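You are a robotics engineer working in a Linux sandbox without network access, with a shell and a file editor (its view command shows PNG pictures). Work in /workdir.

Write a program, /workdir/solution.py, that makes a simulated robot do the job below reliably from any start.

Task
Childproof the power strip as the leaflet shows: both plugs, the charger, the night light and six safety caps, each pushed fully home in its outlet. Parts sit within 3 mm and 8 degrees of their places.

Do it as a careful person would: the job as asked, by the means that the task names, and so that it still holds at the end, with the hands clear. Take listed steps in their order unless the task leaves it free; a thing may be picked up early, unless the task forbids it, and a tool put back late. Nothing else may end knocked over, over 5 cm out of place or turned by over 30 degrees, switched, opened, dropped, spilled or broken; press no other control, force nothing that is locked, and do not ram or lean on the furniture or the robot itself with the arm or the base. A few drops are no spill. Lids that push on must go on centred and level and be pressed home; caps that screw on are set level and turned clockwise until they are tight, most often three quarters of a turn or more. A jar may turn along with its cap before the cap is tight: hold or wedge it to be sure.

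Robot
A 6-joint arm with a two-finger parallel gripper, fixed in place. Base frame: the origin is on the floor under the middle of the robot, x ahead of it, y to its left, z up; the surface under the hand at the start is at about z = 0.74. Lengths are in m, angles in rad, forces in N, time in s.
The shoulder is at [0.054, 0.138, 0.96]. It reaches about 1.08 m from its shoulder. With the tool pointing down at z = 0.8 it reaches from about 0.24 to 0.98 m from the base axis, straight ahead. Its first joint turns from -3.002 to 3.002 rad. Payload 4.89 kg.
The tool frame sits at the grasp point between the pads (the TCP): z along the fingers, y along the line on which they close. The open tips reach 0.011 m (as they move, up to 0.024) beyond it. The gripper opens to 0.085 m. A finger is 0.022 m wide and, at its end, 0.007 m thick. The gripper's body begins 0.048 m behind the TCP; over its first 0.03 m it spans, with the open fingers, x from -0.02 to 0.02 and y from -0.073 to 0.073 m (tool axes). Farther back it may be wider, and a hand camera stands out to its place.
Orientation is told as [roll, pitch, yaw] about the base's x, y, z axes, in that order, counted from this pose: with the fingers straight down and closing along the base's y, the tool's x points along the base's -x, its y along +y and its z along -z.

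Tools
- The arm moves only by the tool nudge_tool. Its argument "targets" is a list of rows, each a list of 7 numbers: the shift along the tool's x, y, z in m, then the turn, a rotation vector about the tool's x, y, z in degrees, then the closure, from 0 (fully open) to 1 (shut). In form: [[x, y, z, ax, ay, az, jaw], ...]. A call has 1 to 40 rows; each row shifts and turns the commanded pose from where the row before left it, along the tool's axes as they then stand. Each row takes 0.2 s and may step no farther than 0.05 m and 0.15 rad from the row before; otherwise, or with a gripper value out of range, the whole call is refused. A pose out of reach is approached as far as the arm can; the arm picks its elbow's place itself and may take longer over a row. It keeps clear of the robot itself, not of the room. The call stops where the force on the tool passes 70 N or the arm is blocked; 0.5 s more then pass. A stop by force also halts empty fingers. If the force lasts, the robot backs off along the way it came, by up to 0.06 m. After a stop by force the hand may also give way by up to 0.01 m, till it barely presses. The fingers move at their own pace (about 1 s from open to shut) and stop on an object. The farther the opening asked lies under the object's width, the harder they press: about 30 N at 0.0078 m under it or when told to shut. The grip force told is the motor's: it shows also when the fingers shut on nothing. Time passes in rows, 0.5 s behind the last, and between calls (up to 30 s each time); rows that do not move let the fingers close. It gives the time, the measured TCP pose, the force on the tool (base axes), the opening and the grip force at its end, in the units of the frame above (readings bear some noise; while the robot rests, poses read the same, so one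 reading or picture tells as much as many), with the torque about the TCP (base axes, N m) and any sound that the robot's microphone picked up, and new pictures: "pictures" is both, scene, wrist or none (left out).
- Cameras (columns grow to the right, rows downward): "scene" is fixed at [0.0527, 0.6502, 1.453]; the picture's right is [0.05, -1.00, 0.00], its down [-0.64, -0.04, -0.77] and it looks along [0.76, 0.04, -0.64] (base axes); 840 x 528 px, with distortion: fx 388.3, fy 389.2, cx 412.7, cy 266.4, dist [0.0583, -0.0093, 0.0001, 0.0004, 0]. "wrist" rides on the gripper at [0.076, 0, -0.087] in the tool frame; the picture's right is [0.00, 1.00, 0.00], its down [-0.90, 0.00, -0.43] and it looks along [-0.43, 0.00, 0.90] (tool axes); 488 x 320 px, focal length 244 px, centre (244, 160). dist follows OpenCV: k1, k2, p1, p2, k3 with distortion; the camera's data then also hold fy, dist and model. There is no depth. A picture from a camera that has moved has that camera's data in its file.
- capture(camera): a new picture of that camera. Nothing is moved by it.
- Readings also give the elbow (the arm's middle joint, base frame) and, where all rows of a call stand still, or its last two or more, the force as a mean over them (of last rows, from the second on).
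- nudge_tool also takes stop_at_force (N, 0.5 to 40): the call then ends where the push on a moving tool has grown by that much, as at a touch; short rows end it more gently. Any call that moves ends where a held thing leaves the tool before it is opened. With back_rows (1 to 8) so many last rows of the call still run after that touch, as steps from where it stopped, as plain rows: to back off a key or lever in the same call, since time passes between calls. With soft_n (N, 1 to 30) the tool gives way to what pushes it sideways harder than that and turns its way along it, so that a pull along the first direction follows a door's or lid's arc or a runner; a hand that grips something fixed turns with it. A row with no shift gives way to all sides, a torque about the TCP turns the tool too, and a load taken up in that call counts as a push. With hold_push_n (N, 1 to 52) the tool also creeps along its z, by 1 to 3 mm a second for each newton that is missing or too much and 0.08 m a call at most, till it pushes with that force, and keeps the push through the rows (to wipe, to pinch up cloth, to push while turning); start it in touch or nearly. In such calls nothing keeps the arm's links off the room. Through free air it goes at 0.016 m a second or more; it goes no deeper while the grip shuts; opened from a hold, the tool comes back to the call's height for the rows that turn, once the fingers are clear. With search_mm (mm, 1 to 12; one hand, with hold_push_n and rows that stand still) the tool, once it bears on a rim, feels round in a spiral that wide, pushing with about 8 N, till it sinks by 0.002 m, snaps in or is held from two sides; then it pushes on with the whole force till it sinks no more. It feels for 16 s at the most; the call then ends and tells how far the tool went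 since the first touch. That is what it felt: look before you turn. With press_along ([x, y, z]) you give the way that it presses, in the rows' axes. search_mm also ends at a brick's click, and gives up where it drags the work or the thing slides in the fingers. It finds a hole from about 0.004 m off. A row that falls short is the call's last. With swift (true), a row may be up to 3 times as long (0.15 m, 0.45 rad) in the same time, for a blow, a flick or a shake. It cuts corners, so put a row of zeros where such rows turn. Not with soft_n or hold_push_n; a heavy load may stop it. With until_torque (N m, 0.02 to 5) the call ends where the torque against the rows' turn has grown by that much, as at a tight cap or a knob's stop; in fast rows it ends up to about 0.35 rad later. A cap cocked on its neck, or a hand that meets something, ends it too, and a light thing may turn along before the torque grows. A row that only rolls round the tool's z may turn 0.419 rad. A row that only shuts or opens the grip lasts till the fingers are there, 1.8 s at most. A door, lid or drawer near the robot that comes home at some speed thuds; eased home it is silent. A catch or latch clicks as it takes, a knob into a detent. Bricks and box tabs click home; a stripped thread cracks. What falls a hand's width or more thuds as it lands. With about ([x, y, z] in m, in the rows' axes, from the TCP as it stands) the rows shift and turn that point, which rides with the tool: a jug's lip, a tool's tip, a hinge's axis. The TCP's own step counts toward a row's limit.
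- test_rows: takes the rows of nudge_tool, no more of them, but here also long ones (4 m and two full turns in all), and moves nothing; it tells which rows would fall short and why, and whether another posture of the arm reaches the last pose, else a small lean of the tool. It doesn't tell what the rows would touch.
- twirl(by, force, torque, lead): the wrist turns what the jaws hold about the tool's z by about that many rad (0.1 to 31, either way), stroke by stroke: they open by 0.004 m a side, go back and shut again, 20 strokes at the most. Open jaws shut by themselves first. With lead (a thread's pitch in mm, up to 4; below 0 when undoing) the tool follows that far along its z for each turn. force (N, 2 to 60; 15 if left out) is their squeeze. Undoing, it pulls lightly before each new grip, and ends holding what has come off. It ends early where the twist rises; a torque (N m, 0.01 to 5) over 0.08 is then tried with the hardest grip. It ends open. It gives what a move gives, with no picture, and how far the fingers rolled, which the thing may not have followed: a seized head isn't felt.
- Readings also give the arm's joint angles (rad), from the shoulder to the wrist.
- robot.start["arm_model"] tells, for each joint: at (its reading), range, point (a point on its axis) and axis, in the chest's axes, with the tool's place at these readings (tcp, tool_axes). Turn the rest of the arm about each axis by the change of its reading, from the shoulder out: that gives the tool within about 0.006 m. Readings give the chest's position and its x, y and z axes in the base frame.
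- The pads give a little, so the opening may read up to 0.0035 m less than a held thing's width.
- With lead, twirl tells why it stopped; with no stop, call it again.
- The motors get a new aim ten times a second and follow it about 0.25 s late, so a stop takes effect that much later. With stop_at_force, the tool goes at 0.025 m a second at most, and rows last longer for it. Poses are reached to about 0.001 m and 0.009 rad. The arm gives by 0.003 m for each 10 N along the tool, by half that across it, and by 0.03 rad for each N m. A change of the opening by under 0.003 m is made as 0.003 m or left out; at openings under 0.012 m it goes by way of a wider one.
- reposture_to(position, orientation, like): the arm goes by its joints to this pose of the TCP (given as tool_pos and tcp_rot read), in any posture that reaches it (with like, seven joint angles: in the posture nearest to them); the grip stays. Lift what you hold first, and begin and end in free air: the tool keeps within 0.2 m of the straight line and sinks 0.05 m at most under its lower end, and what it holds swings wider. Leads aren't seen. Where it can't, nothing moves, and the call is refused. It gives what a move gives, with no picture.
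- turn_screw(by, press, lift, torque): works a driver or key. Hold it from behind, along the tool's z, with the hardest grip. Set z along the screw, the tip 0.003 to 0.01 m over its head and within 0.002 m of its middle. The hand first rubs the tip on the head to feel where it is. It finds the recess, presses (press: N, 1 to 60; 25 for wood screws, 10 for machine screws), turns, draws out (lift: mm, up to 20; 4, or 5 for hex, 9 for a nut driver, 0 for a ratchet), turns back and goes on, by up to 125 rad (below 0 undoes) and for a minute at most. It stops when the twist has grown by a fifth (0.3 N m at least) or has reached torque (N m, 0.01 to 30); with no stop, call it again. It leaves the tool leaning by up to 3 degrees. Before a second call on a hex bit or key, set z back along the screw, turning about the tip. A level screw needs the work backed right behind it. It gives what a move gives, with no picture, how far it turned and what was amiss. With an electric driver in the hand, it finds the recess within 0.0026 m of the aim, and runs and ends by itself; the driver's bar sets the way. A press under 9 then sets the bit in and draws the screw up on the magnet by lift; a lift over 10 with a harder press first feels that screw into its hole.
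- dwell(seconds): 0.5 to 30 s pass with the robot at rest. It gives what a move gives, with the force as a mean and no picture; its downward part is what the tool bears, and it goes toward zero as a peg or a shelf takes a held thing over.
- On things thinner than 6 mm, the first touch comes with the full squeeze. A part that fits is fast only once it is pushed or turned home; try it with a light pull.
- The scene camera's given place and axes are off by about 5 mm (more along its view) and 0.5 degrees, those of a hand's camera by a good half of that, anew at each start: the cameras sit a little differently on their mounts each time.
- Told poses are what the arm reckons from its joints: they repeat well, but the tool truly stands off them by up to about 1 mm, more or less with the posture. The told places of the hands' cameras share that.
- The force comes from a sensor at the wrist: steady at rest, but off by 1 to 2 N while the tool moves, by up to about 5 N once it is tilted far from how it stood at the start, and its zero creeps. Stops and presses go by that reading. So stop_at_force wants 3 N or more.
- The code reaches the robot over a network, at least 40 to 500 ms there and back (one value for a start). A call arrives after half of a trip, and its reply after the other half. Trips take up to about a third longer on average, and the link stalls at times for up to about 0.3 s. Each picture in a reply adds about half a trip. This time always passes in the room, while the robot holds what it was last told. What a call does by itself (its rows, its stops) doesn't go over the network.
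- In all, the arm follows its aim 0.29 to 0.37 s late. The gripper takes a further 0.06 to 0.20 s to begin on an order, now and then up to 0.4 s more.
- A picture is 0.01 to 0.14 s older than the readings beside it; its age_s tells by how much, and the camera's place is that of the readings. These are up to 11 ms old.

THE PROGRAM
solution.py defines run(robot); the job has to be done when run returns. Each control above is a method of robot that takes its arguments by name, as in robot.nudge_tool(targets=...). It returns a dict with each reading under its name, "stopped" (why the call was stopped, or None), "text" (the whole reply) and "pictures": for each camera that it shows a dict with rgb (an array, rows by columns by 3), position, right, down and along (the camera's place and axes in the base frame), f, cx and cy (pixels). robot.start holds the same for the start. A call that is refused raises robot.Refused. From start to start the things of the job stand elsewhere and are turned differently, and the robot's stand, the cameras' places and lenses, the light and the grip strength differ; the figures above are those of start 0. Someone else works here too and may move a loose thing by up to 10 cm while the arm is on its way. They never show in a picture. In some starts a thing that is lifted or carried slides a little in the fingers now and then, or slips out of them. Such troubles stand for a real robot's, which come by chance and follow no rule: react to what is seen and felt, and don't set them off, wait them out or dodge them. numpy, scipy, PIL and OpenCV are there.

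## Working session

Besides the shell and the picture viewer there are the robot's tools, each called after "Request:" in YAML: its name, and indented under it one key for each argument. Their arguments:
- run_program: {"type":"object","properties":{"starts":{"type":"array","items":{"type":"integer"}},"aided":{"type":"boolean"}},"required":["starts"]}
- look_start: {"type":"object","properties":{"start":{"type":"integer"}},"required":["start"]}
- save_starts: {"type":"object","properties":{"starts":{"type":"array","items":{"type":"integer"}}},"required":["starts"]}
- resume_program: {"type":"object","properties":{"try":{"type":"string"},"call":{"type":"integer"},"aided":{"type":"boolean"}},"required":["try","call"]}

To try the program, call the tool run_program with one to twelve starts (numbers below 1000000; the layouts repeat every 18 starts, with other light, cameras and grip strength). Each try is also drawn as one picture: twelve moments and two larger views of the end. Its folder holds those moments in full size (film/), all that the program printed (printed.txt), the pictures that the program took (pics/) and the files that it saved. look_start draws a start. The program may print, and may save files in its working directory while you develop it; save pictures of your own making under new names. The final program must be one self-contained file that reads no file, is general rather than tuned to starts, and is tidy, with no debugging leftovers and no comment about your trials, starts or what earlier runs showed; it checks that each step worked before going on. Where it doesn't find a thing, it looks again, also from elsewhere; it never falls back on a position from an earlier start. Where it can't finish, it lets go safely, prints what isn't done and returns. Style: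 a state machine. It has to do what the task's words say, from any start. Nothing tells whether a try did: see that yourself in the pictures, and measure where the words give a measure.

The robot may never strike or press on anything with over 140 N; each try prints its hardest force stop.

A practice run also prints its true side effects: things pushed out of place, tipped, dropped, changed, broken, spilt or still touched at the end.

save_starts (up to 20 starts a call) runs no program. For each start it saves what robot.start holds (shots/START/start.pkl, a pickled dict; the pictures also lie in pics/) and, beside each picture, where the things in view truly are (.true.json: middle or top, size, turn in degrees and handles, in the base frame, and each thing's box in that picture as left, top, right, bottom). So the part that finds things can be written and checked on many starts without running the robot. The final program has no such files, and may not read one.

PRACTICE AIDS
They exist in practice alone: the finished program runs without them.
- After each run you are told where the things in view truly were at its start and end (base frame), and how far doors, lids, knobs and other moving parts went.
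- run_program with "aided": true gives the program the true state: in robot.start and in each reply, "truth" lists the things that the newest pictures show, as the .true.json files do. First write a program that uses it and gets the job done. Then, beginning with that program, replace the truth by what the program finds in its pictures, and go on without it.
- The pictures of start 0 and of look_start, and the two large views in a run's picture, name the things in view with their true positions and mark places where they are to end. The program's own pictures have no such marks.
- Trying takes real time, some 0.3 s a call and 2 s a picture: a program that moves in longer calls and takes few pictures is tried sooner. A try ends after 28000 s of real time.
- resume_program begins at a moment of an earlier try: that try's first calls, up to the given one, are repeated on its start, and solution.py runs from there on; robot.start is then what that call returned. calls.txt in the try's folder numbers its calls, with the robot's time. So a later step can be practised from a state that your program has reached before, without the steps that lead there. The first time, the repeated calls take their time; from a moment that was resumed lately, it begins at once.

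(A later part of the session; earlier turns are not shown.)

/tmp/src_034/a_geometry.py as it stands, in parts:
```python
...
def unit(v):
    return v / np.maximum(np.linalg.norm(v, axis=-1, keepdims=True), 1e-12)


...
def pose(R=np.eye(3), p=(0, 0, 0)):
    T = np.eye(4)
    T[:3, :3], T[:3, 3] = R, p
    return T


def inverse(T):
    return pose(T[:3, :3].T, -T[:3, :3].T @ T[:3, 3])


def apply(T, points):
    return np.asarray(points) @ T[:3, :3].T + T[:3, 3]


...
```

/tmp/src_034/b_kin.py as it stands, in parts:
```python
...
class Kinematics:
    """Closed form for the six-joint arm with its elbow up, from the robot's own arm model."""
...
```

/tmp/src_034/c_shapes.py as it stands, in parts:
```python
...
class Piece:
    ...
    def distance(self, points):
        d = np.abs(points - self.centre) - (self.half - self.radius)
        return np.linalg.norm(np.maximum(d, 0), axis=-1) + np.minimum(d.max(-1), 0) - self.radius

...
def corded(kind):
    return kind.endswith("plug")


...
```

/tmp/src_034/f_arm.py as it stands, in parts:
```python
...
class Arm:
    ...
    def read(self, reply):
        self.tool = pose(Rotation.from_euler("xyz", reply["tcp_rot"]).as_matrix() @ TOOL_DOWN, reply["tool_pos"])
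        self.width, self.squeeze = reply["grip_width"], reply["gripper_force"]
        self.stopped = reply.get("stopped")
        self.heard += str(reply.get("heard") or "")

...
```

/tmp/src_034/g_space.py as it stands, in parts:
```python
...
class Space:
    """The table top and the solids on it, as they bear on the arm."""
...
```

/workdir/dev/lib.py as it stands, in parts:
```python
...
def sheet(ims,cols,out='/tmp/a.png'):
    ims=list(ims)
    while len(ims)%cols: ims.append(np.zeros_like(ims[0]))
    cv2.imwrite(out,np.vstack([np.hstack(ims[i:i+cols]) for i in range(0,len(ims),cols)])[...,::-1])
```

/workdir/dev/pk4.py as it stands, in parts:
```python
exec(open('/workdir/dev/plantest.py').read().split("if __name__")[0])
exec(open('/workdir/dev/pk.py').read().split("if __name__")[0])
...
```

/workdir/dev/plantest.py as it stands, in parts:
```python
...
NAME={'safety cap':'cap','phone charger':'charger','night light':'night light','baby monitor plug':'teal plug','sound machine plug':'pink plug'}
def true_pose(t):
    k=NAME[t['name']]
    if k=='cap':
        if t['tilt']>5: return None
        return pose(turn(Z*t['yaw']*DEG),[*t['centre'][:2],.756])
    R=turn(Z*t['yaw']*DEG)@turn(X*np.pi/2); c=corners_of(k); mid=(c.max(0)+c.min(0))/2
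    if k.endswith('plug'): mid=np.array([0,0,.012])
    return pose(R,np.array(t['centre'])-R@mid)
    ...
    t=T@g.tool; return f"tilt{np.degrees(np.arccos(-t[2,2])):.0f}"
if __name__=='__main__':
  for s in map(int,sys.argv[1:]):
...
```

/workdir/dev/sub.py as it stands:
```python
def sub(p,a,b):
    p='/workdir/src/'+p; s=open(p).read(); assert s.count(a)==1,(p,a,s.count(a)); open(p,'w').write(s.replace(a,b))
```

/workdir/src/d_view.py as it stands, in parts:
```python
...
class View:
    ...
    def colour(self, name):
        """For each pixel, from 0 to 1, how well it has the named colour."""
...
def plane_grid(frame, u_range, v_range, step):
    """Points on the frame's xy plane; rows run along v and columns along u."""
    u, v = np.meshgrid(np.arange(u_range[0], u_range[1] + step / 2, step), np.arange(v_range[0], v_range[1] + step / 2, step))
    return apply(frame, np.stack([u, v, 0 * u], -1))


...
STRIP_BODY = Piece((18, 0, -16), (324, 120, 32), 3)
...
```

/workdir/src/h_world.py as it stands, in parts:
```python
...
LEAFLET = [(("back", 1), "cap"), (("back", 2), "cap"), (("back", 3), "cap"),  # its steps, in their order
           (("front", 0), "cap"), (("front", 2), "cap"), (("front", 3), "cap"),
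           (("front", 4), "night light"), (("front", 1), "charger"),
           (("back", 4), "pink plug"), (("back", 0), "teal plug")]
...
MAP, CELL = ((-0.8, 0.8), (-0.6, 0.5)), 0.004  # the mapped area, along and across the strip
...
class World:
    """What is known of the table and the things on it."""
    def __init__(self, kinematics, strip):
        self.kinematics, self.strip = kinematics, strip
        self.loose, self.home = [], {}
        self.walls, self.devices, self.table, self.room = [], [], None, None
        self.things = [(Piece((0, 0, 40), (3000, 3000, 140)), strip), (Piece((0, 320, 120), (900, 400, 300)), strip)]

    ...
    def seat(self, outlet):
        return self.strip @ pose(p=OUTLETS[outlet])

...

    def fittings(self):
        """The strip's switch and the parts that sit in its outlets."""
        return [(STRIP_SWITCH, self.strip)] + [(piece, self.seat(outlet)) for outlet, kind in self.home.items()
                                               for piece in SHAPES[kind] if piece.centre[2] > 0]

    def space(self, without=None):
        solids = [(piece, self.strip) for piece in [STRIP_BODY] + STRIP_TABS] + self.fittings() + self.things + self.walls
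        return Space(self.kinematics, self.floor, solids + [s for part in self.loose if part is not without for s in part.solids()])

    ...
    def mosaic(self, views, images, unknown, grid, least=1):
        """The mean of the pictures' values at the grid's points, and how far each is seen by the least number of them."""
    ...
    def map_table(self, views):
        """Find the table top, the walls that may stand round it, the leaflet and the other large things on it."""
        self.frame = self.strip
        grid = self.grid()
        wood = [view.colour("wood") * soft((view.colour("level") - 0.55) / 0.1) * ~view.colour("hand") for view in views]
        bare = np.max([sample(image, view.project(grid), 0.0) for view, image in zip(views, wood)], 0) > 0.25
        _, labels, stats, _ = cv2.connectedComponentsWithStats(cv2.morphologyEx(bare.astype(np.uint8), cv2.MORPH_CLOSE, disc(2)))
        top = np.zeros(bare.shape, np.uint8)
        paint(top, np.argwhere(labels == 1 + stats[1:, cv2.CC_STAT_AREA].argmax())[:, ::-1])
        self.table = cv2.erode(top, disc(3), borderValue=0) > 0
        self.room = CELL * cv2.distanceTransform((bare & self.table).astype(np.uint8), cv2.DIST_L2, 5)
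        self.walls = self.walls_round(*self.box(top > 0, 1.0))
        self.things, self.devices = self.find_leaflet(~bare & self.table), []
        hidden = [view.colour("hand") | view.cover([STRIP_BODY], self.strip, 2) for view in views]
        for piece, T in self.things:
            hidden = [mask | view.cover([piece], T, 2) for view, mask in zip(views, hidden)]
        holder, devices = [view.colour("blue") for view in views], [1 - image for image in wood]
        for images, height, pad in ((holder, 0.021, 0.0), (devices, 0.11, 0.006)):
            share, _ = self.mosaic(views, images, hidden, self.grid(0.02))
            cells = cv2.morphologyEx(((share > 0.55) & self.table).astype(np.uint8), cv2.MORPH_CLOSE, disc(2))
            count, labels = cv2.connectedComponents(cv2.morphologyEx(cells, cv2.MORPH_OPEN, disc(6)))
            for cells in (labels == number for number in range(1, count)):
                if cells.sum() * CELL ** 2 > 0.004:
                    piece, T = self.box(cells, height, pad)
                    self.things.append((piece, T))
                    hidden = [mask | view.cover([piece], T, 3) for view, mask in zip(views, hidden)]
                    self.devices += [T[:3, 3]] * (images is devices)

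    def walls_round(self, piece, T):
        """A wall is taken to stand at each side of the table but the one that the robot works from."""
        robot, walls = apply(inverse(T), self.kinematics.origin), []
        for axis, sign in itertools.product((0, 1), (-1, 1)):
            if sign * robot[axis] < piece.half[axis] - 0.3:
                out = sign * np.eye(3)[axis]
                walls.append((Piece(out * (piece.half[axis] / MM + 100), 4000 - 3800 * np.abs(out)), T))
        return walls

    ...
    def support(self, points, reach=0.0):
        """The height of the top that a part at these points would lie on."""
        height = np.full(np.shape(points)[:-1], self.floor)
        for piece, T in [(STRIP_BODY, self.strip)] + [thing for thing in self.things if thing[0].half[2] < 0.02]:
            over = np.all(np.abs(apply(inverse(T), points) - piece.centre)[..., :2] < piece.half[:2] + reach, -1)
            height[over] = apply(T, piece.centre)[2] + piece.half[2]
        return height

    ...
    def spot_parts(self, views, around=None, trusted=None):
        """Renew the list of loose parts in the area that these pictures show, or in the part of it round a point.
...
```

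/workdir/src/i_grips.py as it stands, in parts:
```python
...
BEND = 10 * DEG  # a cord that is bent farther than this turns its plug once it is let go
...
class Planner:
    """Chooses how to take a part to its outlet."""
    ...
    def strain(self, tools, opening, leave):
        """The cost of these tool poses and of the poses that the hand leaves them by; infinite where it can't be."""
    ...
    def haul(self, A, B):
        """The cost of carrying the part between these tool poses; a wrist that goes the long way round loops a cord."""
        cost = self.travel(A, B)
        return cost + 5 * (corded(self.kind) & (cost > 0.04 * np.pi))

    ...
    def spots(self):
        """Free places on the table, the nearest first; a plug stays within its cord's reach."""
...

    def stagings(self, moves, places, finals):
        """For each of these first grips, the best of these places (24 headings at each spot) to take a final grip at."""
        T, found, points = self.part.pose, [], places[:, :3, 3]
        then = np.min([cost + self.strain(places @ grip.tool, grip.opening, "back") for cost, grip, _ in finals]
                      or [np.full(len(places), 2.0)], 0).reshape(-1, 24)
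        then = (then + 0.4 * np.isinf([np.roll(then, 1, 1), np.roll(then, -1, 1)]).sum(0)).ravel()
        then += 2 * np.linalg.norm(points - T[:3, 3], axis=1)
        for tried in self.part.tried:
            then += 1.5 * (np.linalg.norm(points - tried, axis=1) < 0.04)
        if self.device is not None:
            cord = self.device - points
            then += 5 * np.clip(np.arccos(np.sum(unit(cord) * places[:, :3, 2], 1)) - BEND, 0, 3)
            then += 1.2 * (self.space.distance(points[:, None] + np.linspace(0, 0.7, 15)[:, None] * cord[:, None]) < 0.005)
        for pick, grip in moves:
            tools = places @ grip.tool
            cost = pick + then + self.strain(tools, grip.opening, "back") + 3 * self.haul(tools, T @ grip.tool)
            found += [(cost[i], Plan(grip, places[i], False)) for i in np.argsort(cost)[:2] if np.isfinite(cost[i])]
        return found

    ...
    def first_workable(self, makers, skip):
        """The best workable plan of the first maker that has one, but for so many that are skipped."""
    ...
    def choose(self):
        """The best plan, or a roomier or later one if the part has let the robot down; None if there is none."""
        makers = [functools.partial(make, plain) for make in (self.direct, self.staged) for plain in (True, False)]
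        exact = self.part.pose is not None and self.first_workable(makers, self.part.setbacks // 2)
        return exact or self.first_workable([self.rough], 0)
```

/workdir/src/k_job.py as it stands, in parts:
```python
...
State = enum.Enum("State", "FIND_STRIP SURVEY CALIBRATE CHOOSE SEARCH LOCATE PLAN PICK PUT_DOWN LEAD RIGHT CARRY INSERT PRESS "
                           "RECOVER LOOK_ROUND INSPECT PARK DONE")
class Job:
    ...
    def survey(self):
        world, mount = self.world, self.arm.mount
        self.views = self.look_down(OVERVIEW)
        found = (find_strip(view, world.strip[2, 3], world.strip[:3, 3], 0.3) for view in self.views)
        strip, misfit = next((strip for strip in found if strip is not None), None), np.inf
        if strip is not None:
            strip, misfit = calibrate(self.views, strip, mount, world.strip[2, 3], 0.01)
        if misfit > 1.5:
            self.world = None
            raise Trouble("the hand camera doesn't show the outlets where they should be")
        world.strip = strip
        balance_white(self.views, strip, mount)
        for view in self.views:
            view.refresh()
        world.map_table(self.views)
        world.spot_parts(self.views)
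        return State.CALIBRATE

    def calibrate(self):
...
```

View /workdir/runs/035_start181/film.png

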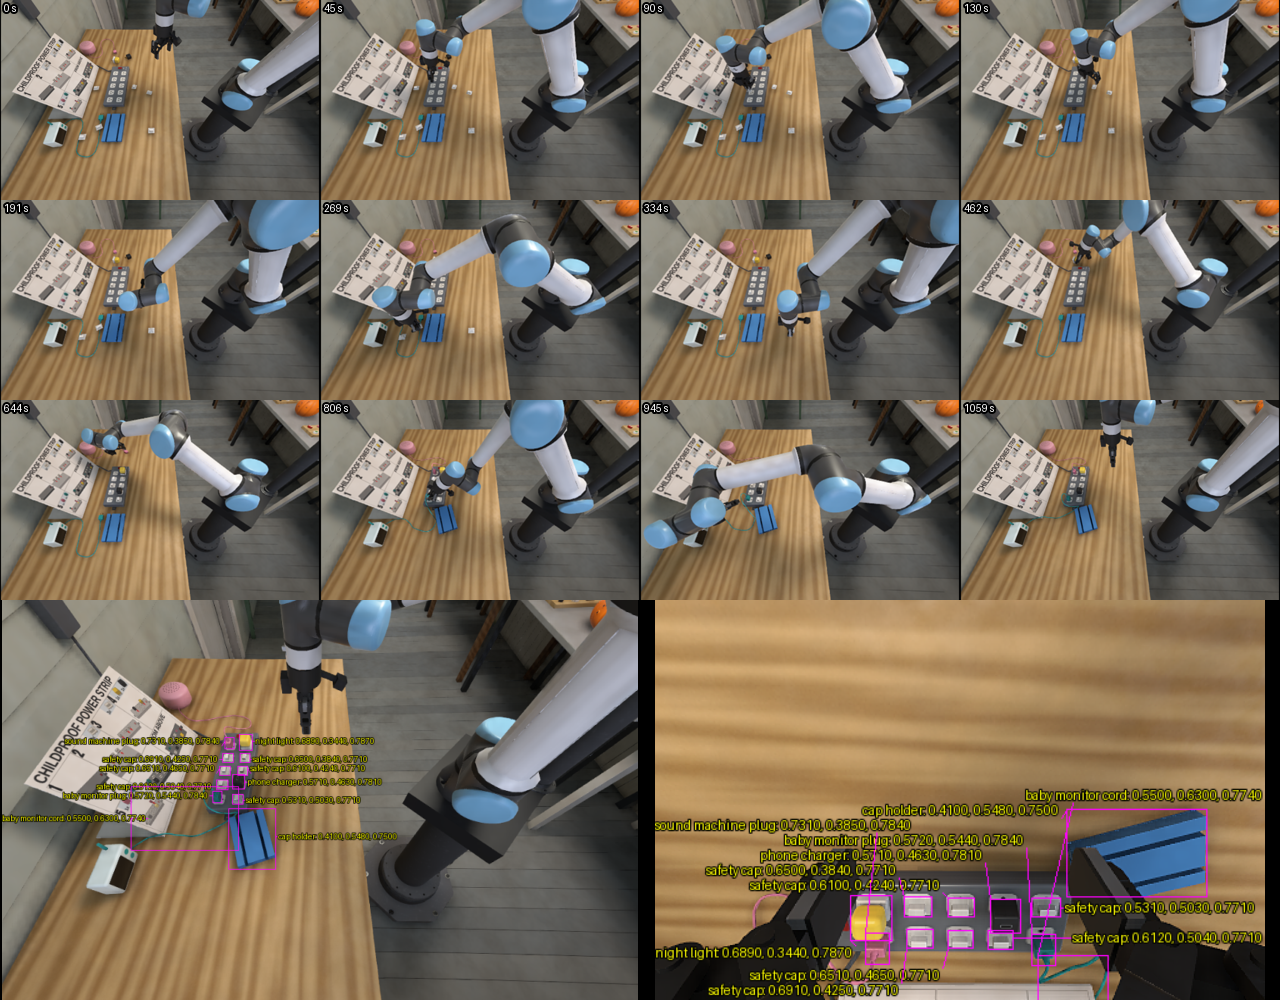

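```bash
cd /workdir; cat dev/sv.py | head -30; cat dev/lib.py | head -50; cat dev/dr.py; grep -h "plan final False" runs/03[456]_*/detail.txt | grep -c w26; for r in runs/03[456]_*; do awk -v r=${r:5} '/choose \(/{k=$0} /plan final False/{ if (k ~ /plug/) {split(k,a,"array"); print r, substr(k,index(k,"(")+12,12), substr(a[2],1,24), substr($0,index($0,"sq"))} }' $r/detail.txt; done
```

```text
exec(open('/workdir/dev/lib.py').read())
def logof(s): return pickle.load(open(glob.glob(f'/workdir/runs/01[01]_start{s}/log.pkl')[0],'rb'))
_c='/workdir/dev/sv.pkl'
_cache=pickle.load(open(_c,'rb')) if os.path.exists(_c) else {}
def survey(s):
    log=logof(s); m=Mount()
    if s in _cache: m.error,m.gain,strip=_cache[s]
    views=[View(p,m,t,w) for p,t,w,tr in log['views']]
    if s not in _cache:
        t0=time.time()
        strip=find_strip(views[0],.772,log['strip'][:3,3],.3)
        strip,mis=calibrate(views,strip,m,.772,.003)
        balance_white(views,strip,m)
        for v in views: v.refresh()
        print(s,len(views),'mis',round(mis,2),strip[:3,3],np.degrees(bearing(strip[:3,0])).round(2),(m.error[:3,3]*1000).round(1),m.gain,round(time.time()-t0,1))
        _cache[s]=(m.error,m.gain,strip); pickle.dump(_cache,open(_c,'wb'))
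    return log,views,strip
import glob, pickle, sys, time, json, os
for _f in sorted(glob.glob('/workdir/src/[a-y]_*.py')): exec(compile(open(_f).read(),_f,'exec'))
np.set_printoptions(precision=4,suppress=True,linewidth=200)
def tool_of(r): return pose(Rotation.from_euler('xyz',r['tcp_rot']).as_matrix()@TOOL_DOWN,r['tool_pos'])
def S(s): return pickle.load(open(f'/workdir/shots/{s}/start.pkl','rb'))
def draw(view,pieces,T,half=50,sc=4):
    c=np.round(view.project(apply(T,pieces[0].centre))).astype(int)
    im=cv2.copyMakeBorder(view.raw,400,400,400,400,0); c=np.clip(c,-300,700)
    im=im[c[1]+400-half:c[1]+400+half,c[0]+400-half:c[0]+400+half]
    im=cv2.resize(im,None,fx=sc,fy=sc,interpolation=cv2.INTER_CUBIC)
    allp=[Piece(p.centre/MM,p.half*2/MM,p.radius/MM,p.colour) for p in pieces]
    P,n,o=outline(view,allp,T)
    for q in view.project(apply(T,P)):
        q=(q-c+half+.5)*sc-.5; cv2.circle(im,tuple(np.round(q).astype(int).tolist()),1,(255,0,0),-1)
    return im
def sheet(ims,cols,out='/tmp/a.png'):
    ims=list(ims)
    while len(ims)%cols: ims.append(np.zeros_like(ims[0]))
    cv2.imwrite(out,np.vstack([np.hstack(ims[i:i+cols]) for i in range(0,len(ims),cols)])[...,::-1])
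exec(open('/workdir/dev/lib.py').read())
NAME={'safety cap':'cap','phone charger':'charger','night light':'night light','baby monitor plug':'teal plug','sound machine plug':'pink plug'}
def load(run):
    log=pickle.load(open(f'/workdir/runs/{run}/log.pkl','rb')); m=Mount(log['error'],log['gain'])
    w=World(Kinematics(log['start']),log['strip'])
    views={n:(st,View(p,m,tool,wd)) for n,st,p,tool,wd,h in log['pics']}
    w.map_table([v for st,v in views.values() if st=='survey'][:7])
    return log,w,views
def groups(log,views,states=('look_round',)):
    out=[]; last=-9; ls=None
    for n,(st,v) in views.items():
        if st in states:
            if n-last>3 or st!=ls or (st=='look_round' and len(out[-1])>=NV): out.append([])
            out[-1].append(n); last=n; ls=st
    return out
NV=3
def loose_truth(log,w,ns):
    ts={}
    for n in ns:
        for t in log['extra'][n]['truth'] or []:
            if t['name'] in NAME:
                q=apply(inverse(w.strip),t['centre'])
                seated=t['tilt']<4 and min(np.linalg.norm(q[:2]-o[:2]) for o in OUTLETS.values())<.003 and (q[2]<.005 or t['name']!='safety cap')
                if not seated: ts[tuple(t['centre'])]=(NAME[t['name']],np.array(t['centre']),t['tilt'],q)
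    return list(ts.values())
34
034_start108 ('pink plug' ([0.978, 0.349, 0.753]), sq True w26 m0.67 tilt 45>45 to [0.683 0.344 0.75 ]
034_start108 ('teal plug' ([0.648, 0.74 , 0.752]), sq False w26 m-0.10 tilt 20>20 to [0.634 0.666 0.75 ]
034_start116 ('pink plug' ([0.964, 0.343, 0.751]), sq True w26 m0.76 tilt 30>30 to [0.843 0.256 0.749]
034_start135 ('pink plug' ([1.004, 0.325, 0.751]), sq True w26 m0.74 tilt 35>35 to [0.879 0.259 0.749]
034_start135 ('teal plug' ([0.615, 0.771, 0.751]), sq True w26 m0.81 tilt 25>25 to [0.545 0.711 0.749]
034_start169 ('pink plug' ([1.01 , 0.144, 0.752]), sq True w26 m0.88 tilt 20>20 to [0.842 0.12  0.749]
034_start171 ('pink plug' ([1.007, 0.323, 0.751]), sq True w26 m0.74 tilt 35>35 to [0.901 0.237 0.749]
034_start171 ('teal plug' ([0.614, 0.77 , 0.753]), sq True w26 m0.81 tilt 25>25 to [0.547 0.709 0.749]
034_start57 ('pink plug' ([1.06 , 0.316, 0.752]), sq False w26 m-1.06 tilt 45>45 to [0.777 0.264 0.749]
034_start68 ('pink plug' ([1.049, 0.25 , 0.751]), sq False w26 m-1.34 tilt 30>30 to [0.921 0.16  0.749]
034_start68 ('teal plug' ([0.595, 0.606, 0.751]), sq False w26 m0.00 tilt 10>10 to [0.43  0.649 0.749]
035_start180 ('pink plug' ([0.976, 0.35 , 0.753]), sq True w26 m0.67 tilt 45>45 to [0.681 0.345 0.749]
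035_start180 ('teal plug' ([0.648, 0.739, 0.751]), sq False w26 m-0.16 tilt 25>25 to [0.632 0.667 0.749]
035_start181 ('pink plug' ([0.952, 0.235, 0.751]), sq True w26 m0.98 tilt 10>10 to [0.877 0.161 0.749]
035_start181 ('teal plug' ([0.516, 0.647, 0.751]), sq False w26 m0.00 tilt 10>10 to [0.448 0.395 0.749]
035_start182 ('pink plug' ([1.027, 0.278, 0.752]), sq False w26 m-0.23 tilt 35>35 to [0.866 0.239 0.749]
035_start183 ('pink plug' ([1.058, 0.318, 0.752]), sq False w26 m-1.06 tilt 45>45 to [0.776 0.265 0.749]
035_start184 ('pink plug' ([1.076, 0.215, 0.752]), sq False w26 m-0.66 tilt 40>40 to [0.914 0.107 0.749]
035_start184 ('teal plug' ([0.751, 0.659, 0.751]), sq False w26 m-0.16 tilt 25>25 to [0.441 0.619 0.749]
035_start187 ('pink plug' ([1.007, 0.14 , 0.752]), sq True w26 m0.88 tilt 20>20 to [0.839 0.116 0.748]
035_start188 ('pink plug' ([0.964, 0.343, 0.751]), sq True w26 m0.76 tilt 30>30 to [0.843 0.256 0.749]
035_start189 ('pink plug' ([1.009, 0.322, 0.751]), sq True w26 m0.74 tilt 35>35 to [0.903 0.237 0.749]
035_start189 ('teal plug' ([0.616, 0.77 , 0.751]), sq True w26 m0.81 tilt 25>25 to [0.529 0.689 0.749]
035_start190 ('pink plug' ([0.978, 0.222, 0.752]), sq True w26 m0.95 tilt 15>15 to [0.93  0.146 0.748]
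036_start193 ('pink plug' ([1.002, 0.305, 0.752]), sq False w26 m-0.22 tilt 30>30 to [0.878 0.221 0.749]
036_start194 ('pink plug' ([1.047, 0.251, 0.751]), sq False w26 m-1.34 tilt 30>30 to [0.92  0.162 0.748]
036_start195 ('pink plug' ([0.907, 0.346, 0.752]), sq True w26 m0.95 tilt 15>15 to [0.857 0.222 0.75 ]
036_start196 ('pink plug' ([0.915, 0.378, 0.752]), sq True w26 m0.76 tilt 30>30 to [0.771 0.258 0.749]
036_start199 ('pink plug' ([0.952, 0.236, 0.751]), sq True w26 m0.98 tilt 10>10 to [0.879 0.158 0.749]
036_start199 ('teal plug' ([0.515, 0.647, 0.751]), sq True w26 m0.99 tilt 5>5 to [0.45  0.391 0.749]
036_start200 ('pink plug' ([1.022, 0.28 , 0.753]), sq False w26 m-0.23 tilt 35>35 to [0.861 0.241 0.749]
036_start202 ('pink plug' ([1.075, 0.216, 0.753]), sq False w26 m-0.66 tilt 40>40 to [0.912 0.151 0.749]
036_start202 ('teal plug' ([0.749, 0.661, 0.751]), sq False w26 m-0.16 tilt 25>25 to [0.437 0.622 0.749]
036_start205 ('pink plug' ([1.008, 0.145, 0.753]), sq True w26 m0.87 tilt 20>20 to [0.84  0.121 0.749]
```

```bash
cd /workdir; cat > dev/hold.py <<'E'
exec(open('/workdir/dev/plantest.py').read().split("if __name__")[0])
def setup(s,kind):
    log,views,strip=survey(s); strip=strip.copy(); strip[2,3]=.772
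    w=World(Kinematics(log['start']),strip); w.map_table(views); w.spot_parts(views)
    tr={}
    for p,t,wd,trr in log['views']:
        for x in trr or []:
            if x['name'] in NAME: tr[tuple(x['centre'])]=x
    for outlet,k in LEAFLET:
        part=min([p for p in w.loose if p.kind==k],key=lambda p:np.linalg.norm(p.place-w.seat(outlet)[:3,3])-p.share)
        if k==kind: break
        w.loose.remove(part); w.home[outlet]=k
    t=min([x for x in tr.values() if NAME[x['name']]==kind],key=lambda x:np.linalg.norm(part.place-x['centre']))
    part.pose=true_pose(t)
    return w,part,outlet,views
def topmap(w,views,sc=2.5):
    g=plane_grid(pose(w.frame[:3,:3],[*w.frame[:2,3],w.floor]),(-.62,.55),(-.3,.32),.004/sc)
    ims=[np.dstack([w.mosaic(views,[v.raw[...,c].astype(np.float32) for v in views],[v.colour('hand') for v in views],g)[0]]) for c in range(3)]
    im=np.ascontiguousarray(np.dstack(ims).astype(np.uint8))
    def px(p):
        q=apply(inverse(w.frame),p); return (int((q[0]+.62)/.004*sc),int((q[1]+.3)/.004*sc))
    return im,px
if __name__=='__main__':
    ims=[]
    for s in map(int,sys.argv[1:]):
        im=None
        for kind in ('pink plug','teal plug'):
            w,part,outlet,views=setup(s,kind)
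            if im is None: im,px=topmap(w,views,1.7)
            PL=Planner(w,part,outlet,views[0].tool); pl=PL.choose()
            cv2.circle(im,px(PL.device),5,(255,0,0),-1); a=part.place
            cv2.circle(im,px(a),5,(0,255,0),1)
            if not pl.final:
                b=pl.goal[:3,3]; cv2.line(im,px(a),px(b),(0,255,0),1); cv2.line(im,px(PL.device),px(b),(255,255,0),1); cv2.line(im,px(b),px(b+.04*pl.goal[:3,2]),(255,0,0),2)
            print(s,kind,pl.final,pl.upright,pl.grip.square,round(pl.grip.merit,2),apply(inverse(w.strip),pl.goal[:3,3])[:2].round(3),flush=True)
        im=np.ascontiguousarray(im[::-1]); cv2.putText(im,str(s),(4,20),0,.7,(255,255,0),2); ims.append(im)
    sheet(ims,3)
E
time python3 dev/hold.py 0 1 2 3 4 5 6 7 8 9 10 11 12 13 14 15 16 17
```

```text
0 pink plug False True True 0.69 [ 0.142 -0.19 ]
0 teal plug False True False -0.02 [-0.205  0.059]
1 pink plug False True True 0.99 [ 0.376 -0.027]
1 teal plug False True True 0.99 [-0.093 -0.165]
2 pink plug False True False -0.23 [ 0.257 -0.053]
2 teal plug True True True 0.13 [-0.112  0.029]
3 pink plug False True False -1.06 [ 0.081 -0.124]
3 teal plug True True True 0.13 [-0.112  0.029]
4 pink plug False True False -0.66 [ 0.288 -0.138]
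4 teal plug False True False -0.16 [-0.44 -0.11]
5 pink plug True False True 0.7 [0.112 0.029]
5 teal plug True False True 0.89 [-0.112  0.029]
6 pink plug True False True 0.89 [0.112 0.029]
6 teal plug True False True 0.89 [-0.112  0.029]
7 pink plug False True True 0.88 [ 0.229 -0.081]
7 teal plug True False True 0.89 [-0.112  0.029]
8 pink plug False True True 0.76 [ 0.232 -0.082]
8 teal plug True False True 0.89 [-0.112  0.029]
9 pink plug False True True 0.74 [ 0.26  -0.054]
9 teal plug False True True 0.81 [-0.296  0.029]
10 pink plug False True True 0.95 [0.32  0.001]
10 teal plug True True True 0.13 [-0.112  0.029]
11 pink plug True False True 0.7 [0.112 0.029]
11 teal plug True False True 0.89 [-0.112  0.029]
12 pink plug True False True 0.89 [0.112 0.029]
12 teal plug True True True 0.1 [-0.112  0.029]
13 pink plug False True False -0.22 [ 0.232 -0.082]
13 teal plug True True True 0.6 [-0.112  0.029]
14 pink plug False True False -1.34 [0.257 0.003]
14 teal plug True False True 0.7 [-0.112  0.029]
15 pink plug True False True 0.89 [0.112 0.029]
15 teal plug True False True 0.89 [-0.112  0.029]
16 pink plug False True True 0.81 [ 0.232 -0.082]
16 teal plug True True True 0.13 [-0.112  0.029]
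17 pink plug True False True 0.89 [0.112 0.029]
17 teal plug True True True 0.13 [-0.112  0.029]
real	3m48.093s
user	3m43.521s
sys	0m5.916s
```

View /tmp/a.png

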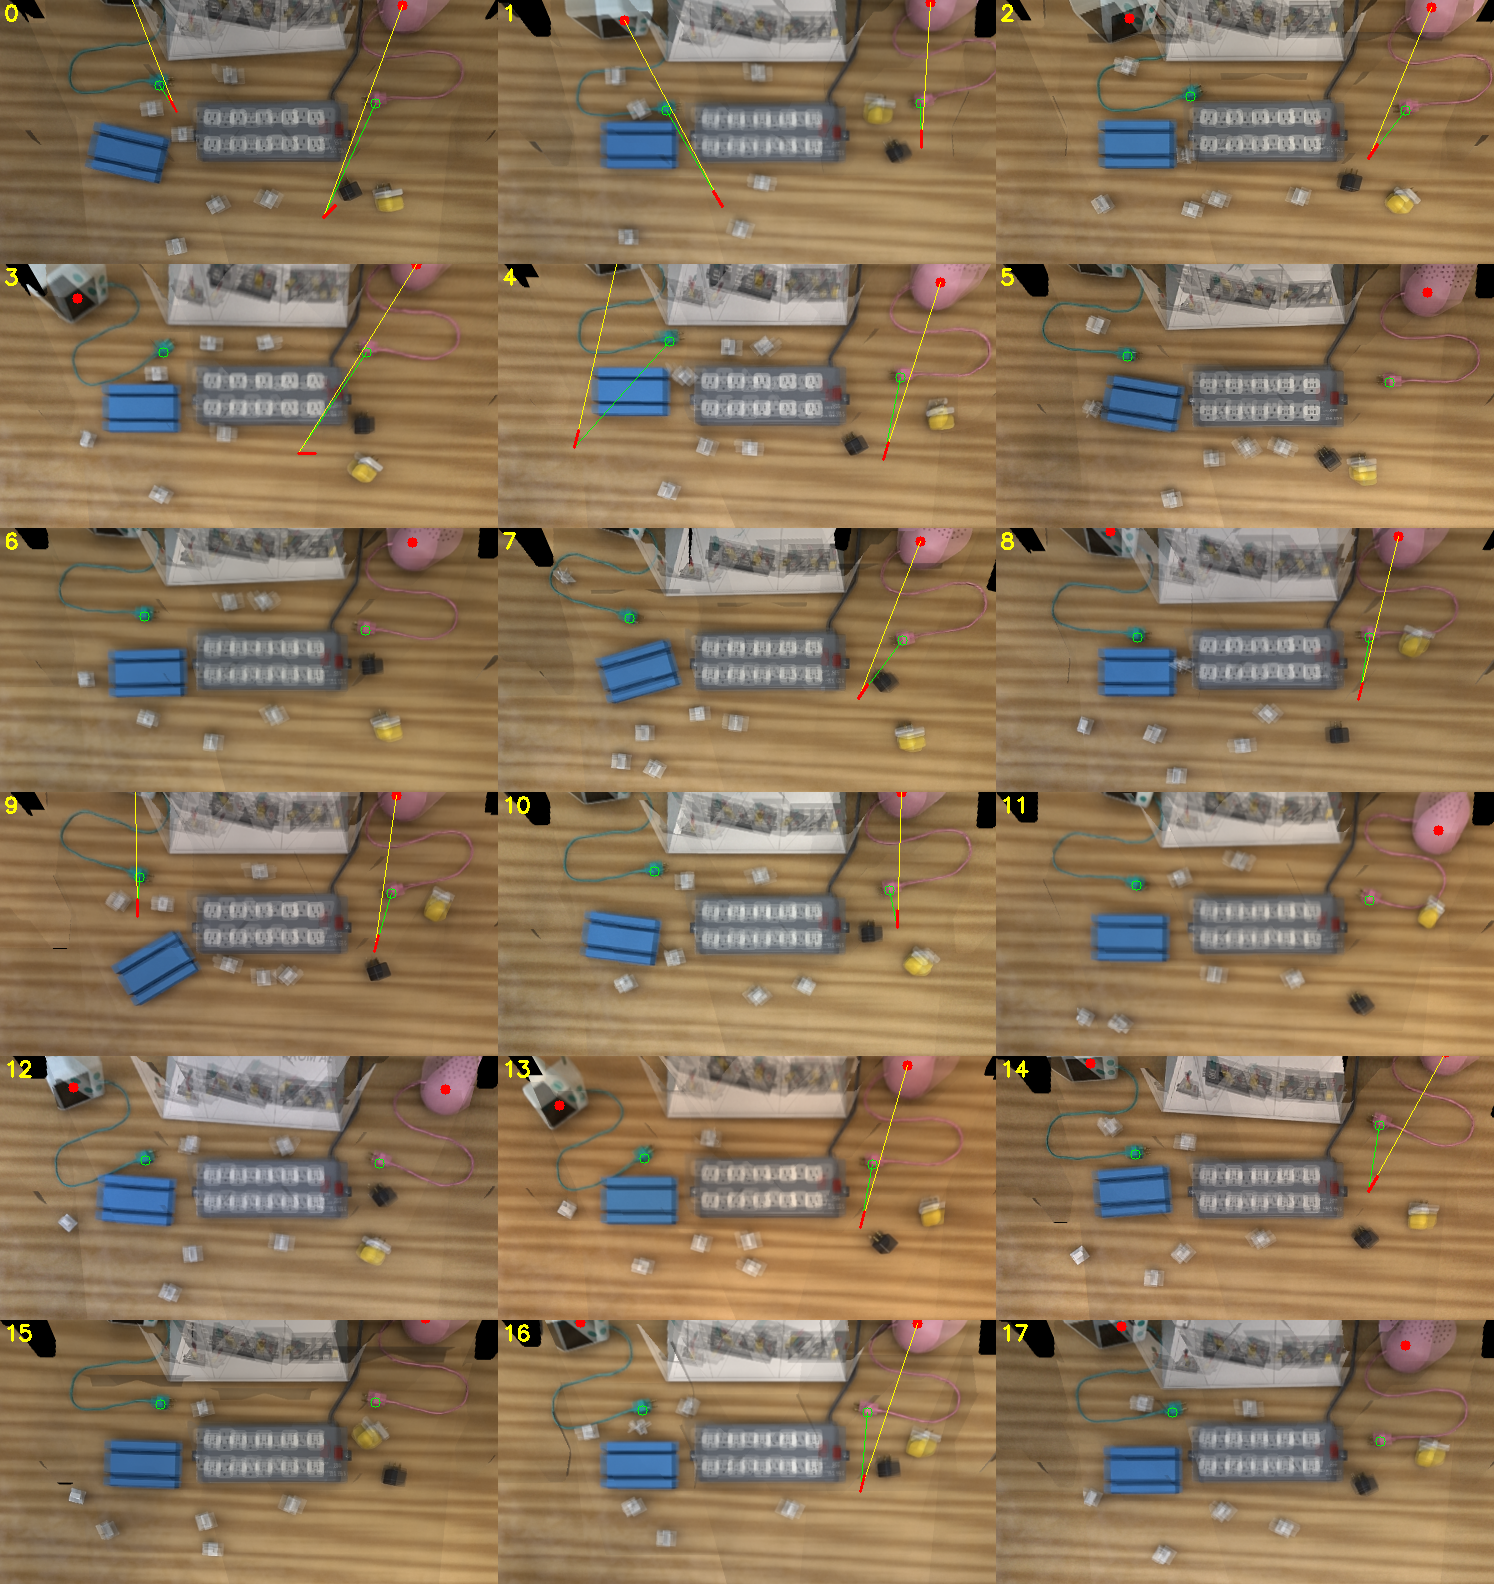

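```bash
cd /workdir; cp -r src /tmp/src_036; python3 - <<'E'
exec(open('/workdir/dev/sub.py').read())
sub('h_world.py','''        self.walls, self.devices, self.table, self.room = [], [], None, None
''','''        self.walls, self.devices, self.frame = [], [], strip
        self.table = self.bare = self.room = None
''')
sub('h_world.py','''        self.room = CELL * cv2.distanceTransform((bare & self.table).astype(np.uint8), cv2.DIST_L2, 5)
''','''        self.bare = bare & self.table
''')
sub('h_world.py','''    def walls_round(self, piece, T):''','''    def measure_room(self):
        """Note how far the bare table reaches round each cell; the loose parts won't stay, so their places count as bare."""
        grid, free = self.grid(), self.bare.copy()
        for part in self.loose:
            free |= self.table & (np.linalg.norm((grid - part.place)[..., :2], axis=2) < 0.035)
        self.room = CELL * cv2.distanceTransform(free.astype(np.uint8), cv2.DIST_L2, 5)

    def walls_round(self, piece, T):''')
sub('h_world.py','''    def fittings(self):''','''    def low_things(self):
        """The things that a part may lie on, and that a cord may drag along."""
        return [(piece, T) for piece, T in self.things if piece.half[2] < 0.02]

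    def fittings(self):''')
sub('h_world.py','''[(STRIP_BODY, self.strip)] + [thing for thing in self.things if thing[0].half[2] < 0.02]:''','''[(STRIP_BODY, self.strip)] + self.low_things():''')
sub('k_job.py','''        world.spot_parts(self.views)
        return State.CALIBRATE''','''        world.spot_parts(self.views)
        world.measure_room()
        return State.CALIBRATE''')
sub('i_grips.py','''            cord = self.device - points
            then += 5 * np.clip(np.arccos(np.sum(unit(cord) * places[:, :3, 2], 1)) - BEND, 0, 3)
            then += 1.2 * (self.space.distance(points[:, None] + np.linspace(0, 0.7, 15)[:, None] * cord[:, None]) < 0.005)
''','''            then += self.cord_cost(places)
''')
sub('i_grips.py','''    def stagings(self, moves, places, finals):''','''    def cord_cost(self, places):
        """The cost of laying a plug at these places: its cord shouldn't be bent, cross a thing or be drawn along one."""
        points, world = places[:, :3, 3], self.world
        cord, way = (points[:, None] + np.linspace(0, 0.7, 15)[:, None] * (end - points)[:, None]
                     for end in (self.device, self.part.place))
        bend = np.arccos(np.sum(unit(self.device - points) * places[:, :3, 2], 1))
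        drags = Space(world.kinematics, world.floor, world.low_things()).distance(np.hstack([cord, way])) < 0.02
        return 5 * np.clip(bend - BEND, 0, 3) + 1.2 * (self.space.distance(cord) < 0.005) + 6 * drags

    def stagings(self, moves, places, finals):''')
sub('i_grips.py','''        makers = [functools.partial(make, plain) for make in (self.direct, self.staged) for plain in (True, False)]
        exact = self.part.pose is not None and self.first_workable(makers, self.part.setbacks // 2)
        return exact or self.first_workable([self.rough], 0)''','''        plan, T = None, self.part.pose
        if T is not None:
            lying_plug = corded(self.kind) and T[2, 2] < 0.5
            makers = [functools.partial(self.direct, upright) for upright in (not lying_plug, lying_plug)]
            makers += [functools.partial(self.staged, square) for square in (True, False)]
            plan = self.first_workable(makers, self.part.setbacks // 2)
        return plan or self.first_workable([self.rough], 0)''')
E
sed -i 's/w.spot_parts(views)$/w.spot_parts(views); w.measure_room()/' dev/hold.py dev/plantest.py
(python3 dev/hold.py 0 1 2 3 4 5 6 7 8 > /tmp/h1.txt; cp /tmp/a.png /tmp/a1.png) & sed 's#sheet(ims,3)#sheet(ims,3,"/tmp/a2.png")#' dev/hold.py > /tmp/hold2.py; python3 /tmp/hold2.py 9 10 11 12 13 14 15 16 17 > /tmp/h2.txt; wait; cat /tmp/h1.txt /tmp/h2.txt; python3 -c "
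import cv2,numpy as np; cv2.imwrite('/tmp/a.png',np.vstack([cv2.imread('/tmp/a1.png'),cv2.imread('/tmp/a2.png')]))"
```

```text
0 pink plug False True True 0.69 [ 0.03  -0.134]
0 teal plug False True False -0.02 [-0.205  0.059]
1 pink plug False True True 0.99 [ 0.344 -0.026]
1 teal plug False True True 0.99 [-0.586  0.034]
2 pink plug False True False -0.23 [ 0.257 -0.053]
2 teal plug True False True 0.7 [-0.112  0.029]
3 pink plug False True False -1.06 [ 0.081 -0.124]
3 teal plug True False True 0.44 [-0.112  0.029]
4 pink plug False True False -0.66 [ 0.229 -0.081]
4 teal plug False True False -0.16 [-0.093 -0.137]
5 pink plug True False True 0.7 [0.112 0.029]
5 teal plug True False True 0.89 [-0.112  0.029]
6 pink plug True False True 0.89 [0.112 0.029]
6 teal plug True False True 0.89 [-0.112  0.029]
7 pink plug False True True 0.88 [ 0.257 -0.025]
7 teal plug True False True 0.89 [-0.112  0.029]
8 pink plug False True True 0.76 [ 0.232 -0.082]
8 teal plug True False True 0.89 [-0.112  0.029]
9 pink plug False True True 0.74 [ 0.26  -0.054]
9 teal plug False True True 0.81 [-0.264  0.03 ]
10 pink plug False True True 0.95 [0.288 0.002]
10 teal plug True False True 0.37 [-0.112  0.029]
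11 pink plug True False True 0.7 [0.112 0.029]
11 teal plug True False True 0.89 [-0.112  0.029]
12 pink plug True False True 0.89 [0.112 0.029]
12 teal plug True False True 0.89 [-0.112  0.029]
13 pink plug False True False -0.22 [ 0.232 -0.082]
13 teal plug True False True 0.7 [-0.112  0.029]
14 pink plug False True False -1.34 [0.257 0.003]
14 teal plug True False True 0.7 [-0.112  0.029]
15 pink plug True False True 0.89 [0.112 0.029]
15 teal plug True False True 0.89 [-0.112  0.029]
16 pink plug False True True 0.81 [ 0.26  -0.026]
16 teal plug True False True 0.89 [-0.112  0.029]
17 pink plug True False True 0.89 [0.112 0.029]
17 teal plug True False True 0.37 [-0.112  0.029]
```

View /tmp/a.png

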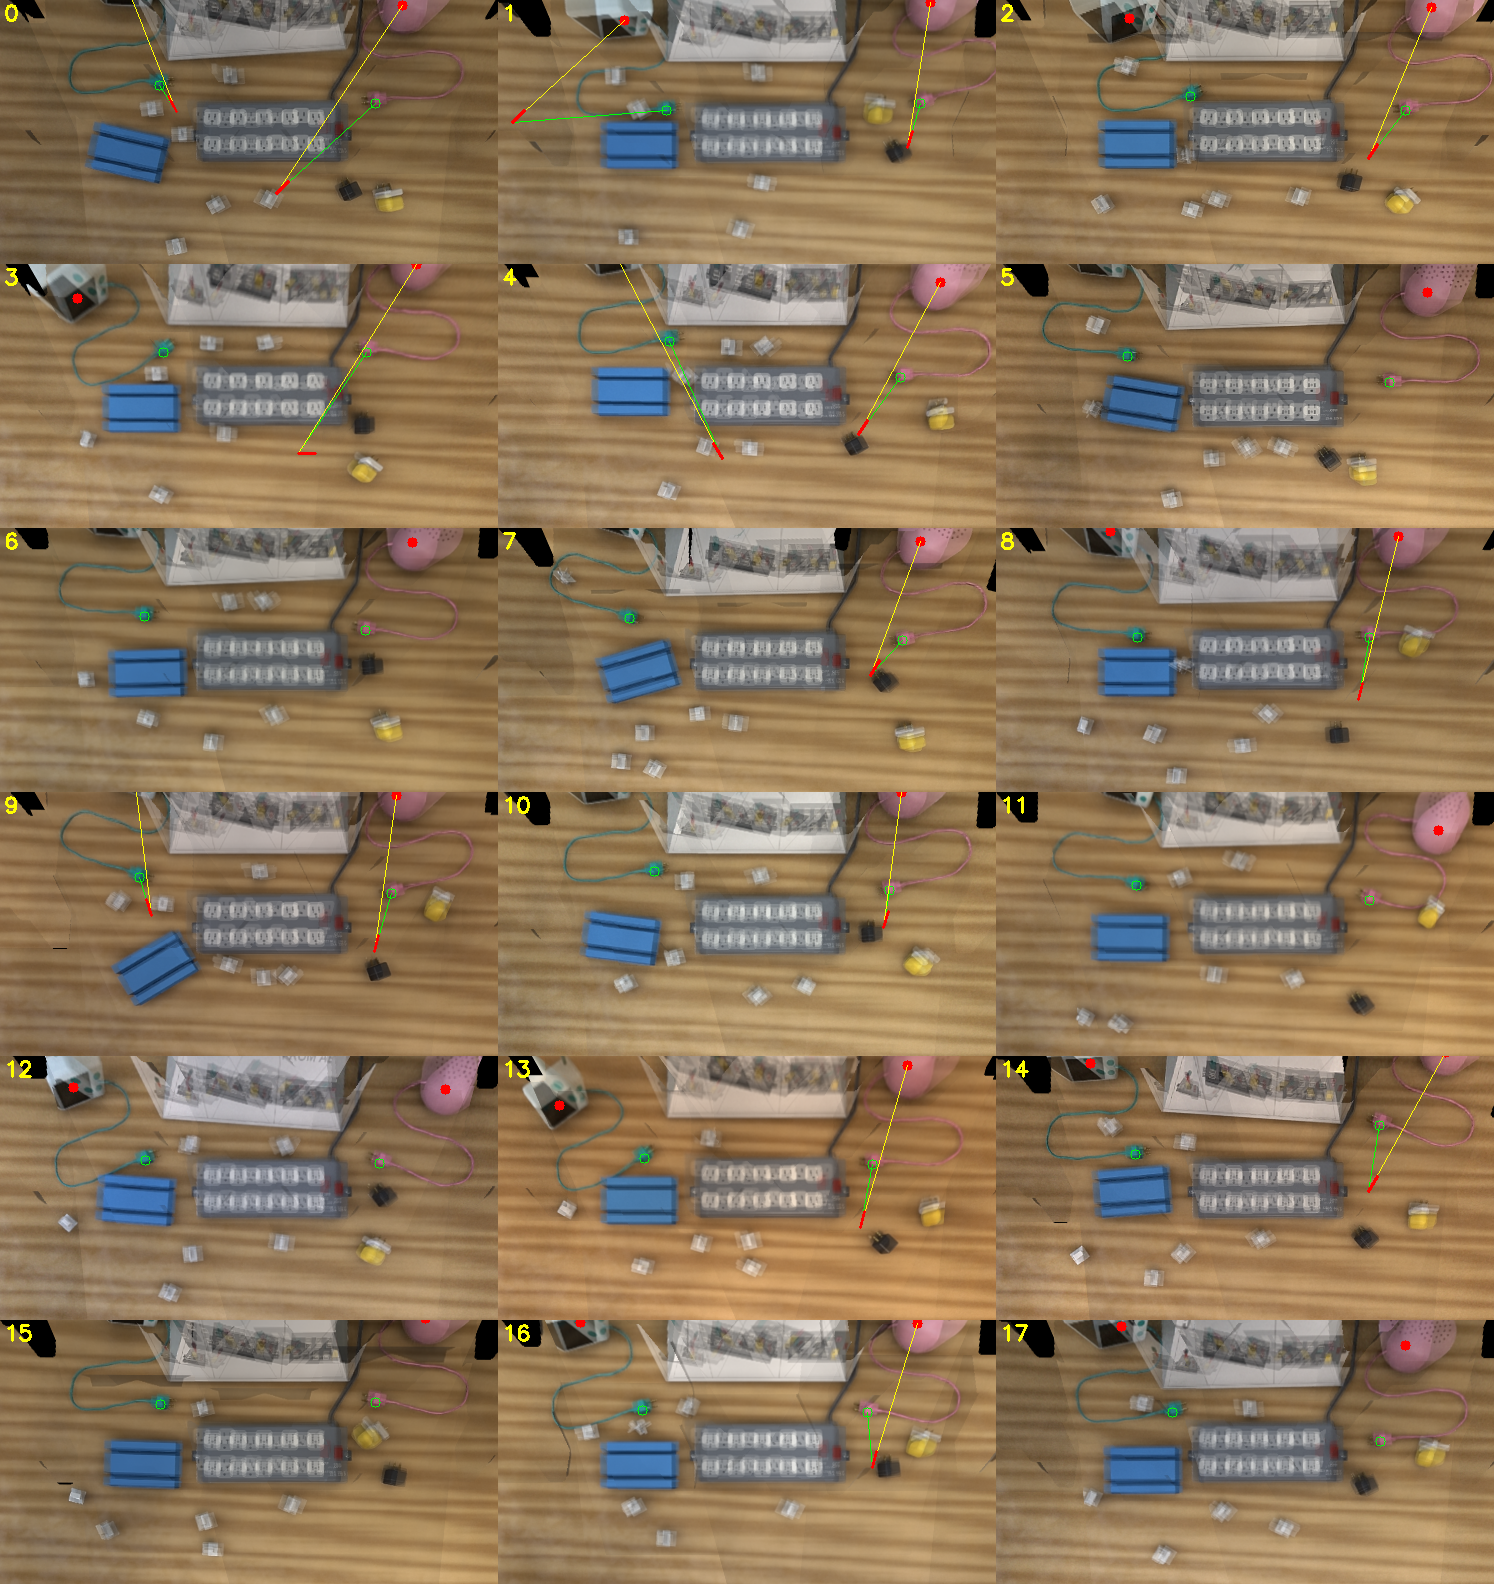

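```bash
cd /workdir; cat > /tmp/c.py <<'E'
exec(open('/workdir/dev/hold.py').read().split("\nif __name__=='__main__':\n    ims")[0])
ims=[]
for s,kind in ((4,'teal plug'),(1,'teal plug'),(0,'pink plug')):
    w,part,outlet,views=setup(s,kind)
    im,px=topmap(w,views,3.5)
    PL=Planner(w,part,outlet,views[0].tool)
    best={}
    o=PL.stagings
    def st(moves,places,finals):
        then = np.min([cost + PL.strain(places @ grip.tool, grip.opening, "back") for cost, grip, _ in finals] or [np.full(len(places), 2.0)], 0)
        cc=PL.cord_cost(places)
        mv=np.min([pick+PL.strain(places@g.tool,g.opening,'back')+3*PL.haul(places@g.tool,part.pose@g.tool) for pick,g in moves],0)
        tot=(then+cc+mv).reshape(-1,24)
        for i,row in enumerate(tot):
            j=i*24+row.argmin(); k=tuple(places[i*24,:2,3].round(2))
            v=(row.min(),then[j],cc[j],mv[j],places[j,:3,3])
            if k not in best or v[0]<best[k][0]: best[k]=v
        return o(moves,places,finals)
    PL.stagings=st
    pl=PL.choose()
    for v in best.values():
        p=px(v[4]); cv2.circle(im,p,2,(255,0,0) if np.isinf(v[0]) else (0,255,0),-1)
    im=np.ascontiguousarray(im[::-1])
    for v in best.values():
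        p=px(v[4])
        if np.isfinite(v[0]): cv2.putText(im,f'{v[0]:.1f}',(p[0]-10,im.shape[0]-p[1]-4),0,.3,(255,255,255),1)
    print(s,len(PL.spots()))
    for v in sorted(best.values(),key=lambda v:v[0]):
        q=apply(inverse(w.strip),v[4])
        if q[1]>-0.03 and np.isfinite(v[0]): print('  ',q[:2].round(2),np.round(v[:4],2))
    ims.append(im)
sheet(ims,1)
E
python3 /tmp/c.py | awk '/^[0-9]/{n=0} n++<9'
```

```text
4 127
   [-0.62  0.02] [5.3  0.89 3.37 1.04]
   [-0.56  0.04] [5.91 0.89 3.69 1.34]
   [-0.53  0.04] [6.17 0.93 4.   1.24]
   [-0.62  0.05] [6.28 0.89 4.42 0.97]
   [-0.62  0.08] [6.43 0.89 4.16 1.39]
   [-0.59  0.05] [6.54 0.89 4.68 0.98]
   [-0.59  0.08] [6.57 0.89 4.42 1.26]
   [-0.56  0.08] [6.76 0.89 4.72 1.16]
1 144
   [-0.59  0.03] [ 0.84  1.09  0.   -0.25]
   [-0.17  0.09] [ 1.57  0.91  1.2  -0.54]
   [-0.2   0.09] [ 1.61  0.91  1.2  -0.5 ]
   [-0.23  0.09] [ 1.61  0.91  1.2  -0.5 ]
   [-0.26  0.09] [ 1.65  0.91  1.2  -0.46]
   [-0.29  0.09] [ 1.65  0.91  1.2  -0.46]
   [-0.32  0.09] [ 1.69  0.91  1.2  -0.42]
   [-0.35  0.09] [ 1.69  0.91  1.2  -0.42]
0 144
   [ 0.25 -0.02] [4.96 1.12 3.18 0.65]
   [ 0.28 -0.01] [9.13 1.32 7.43 0.38]
```

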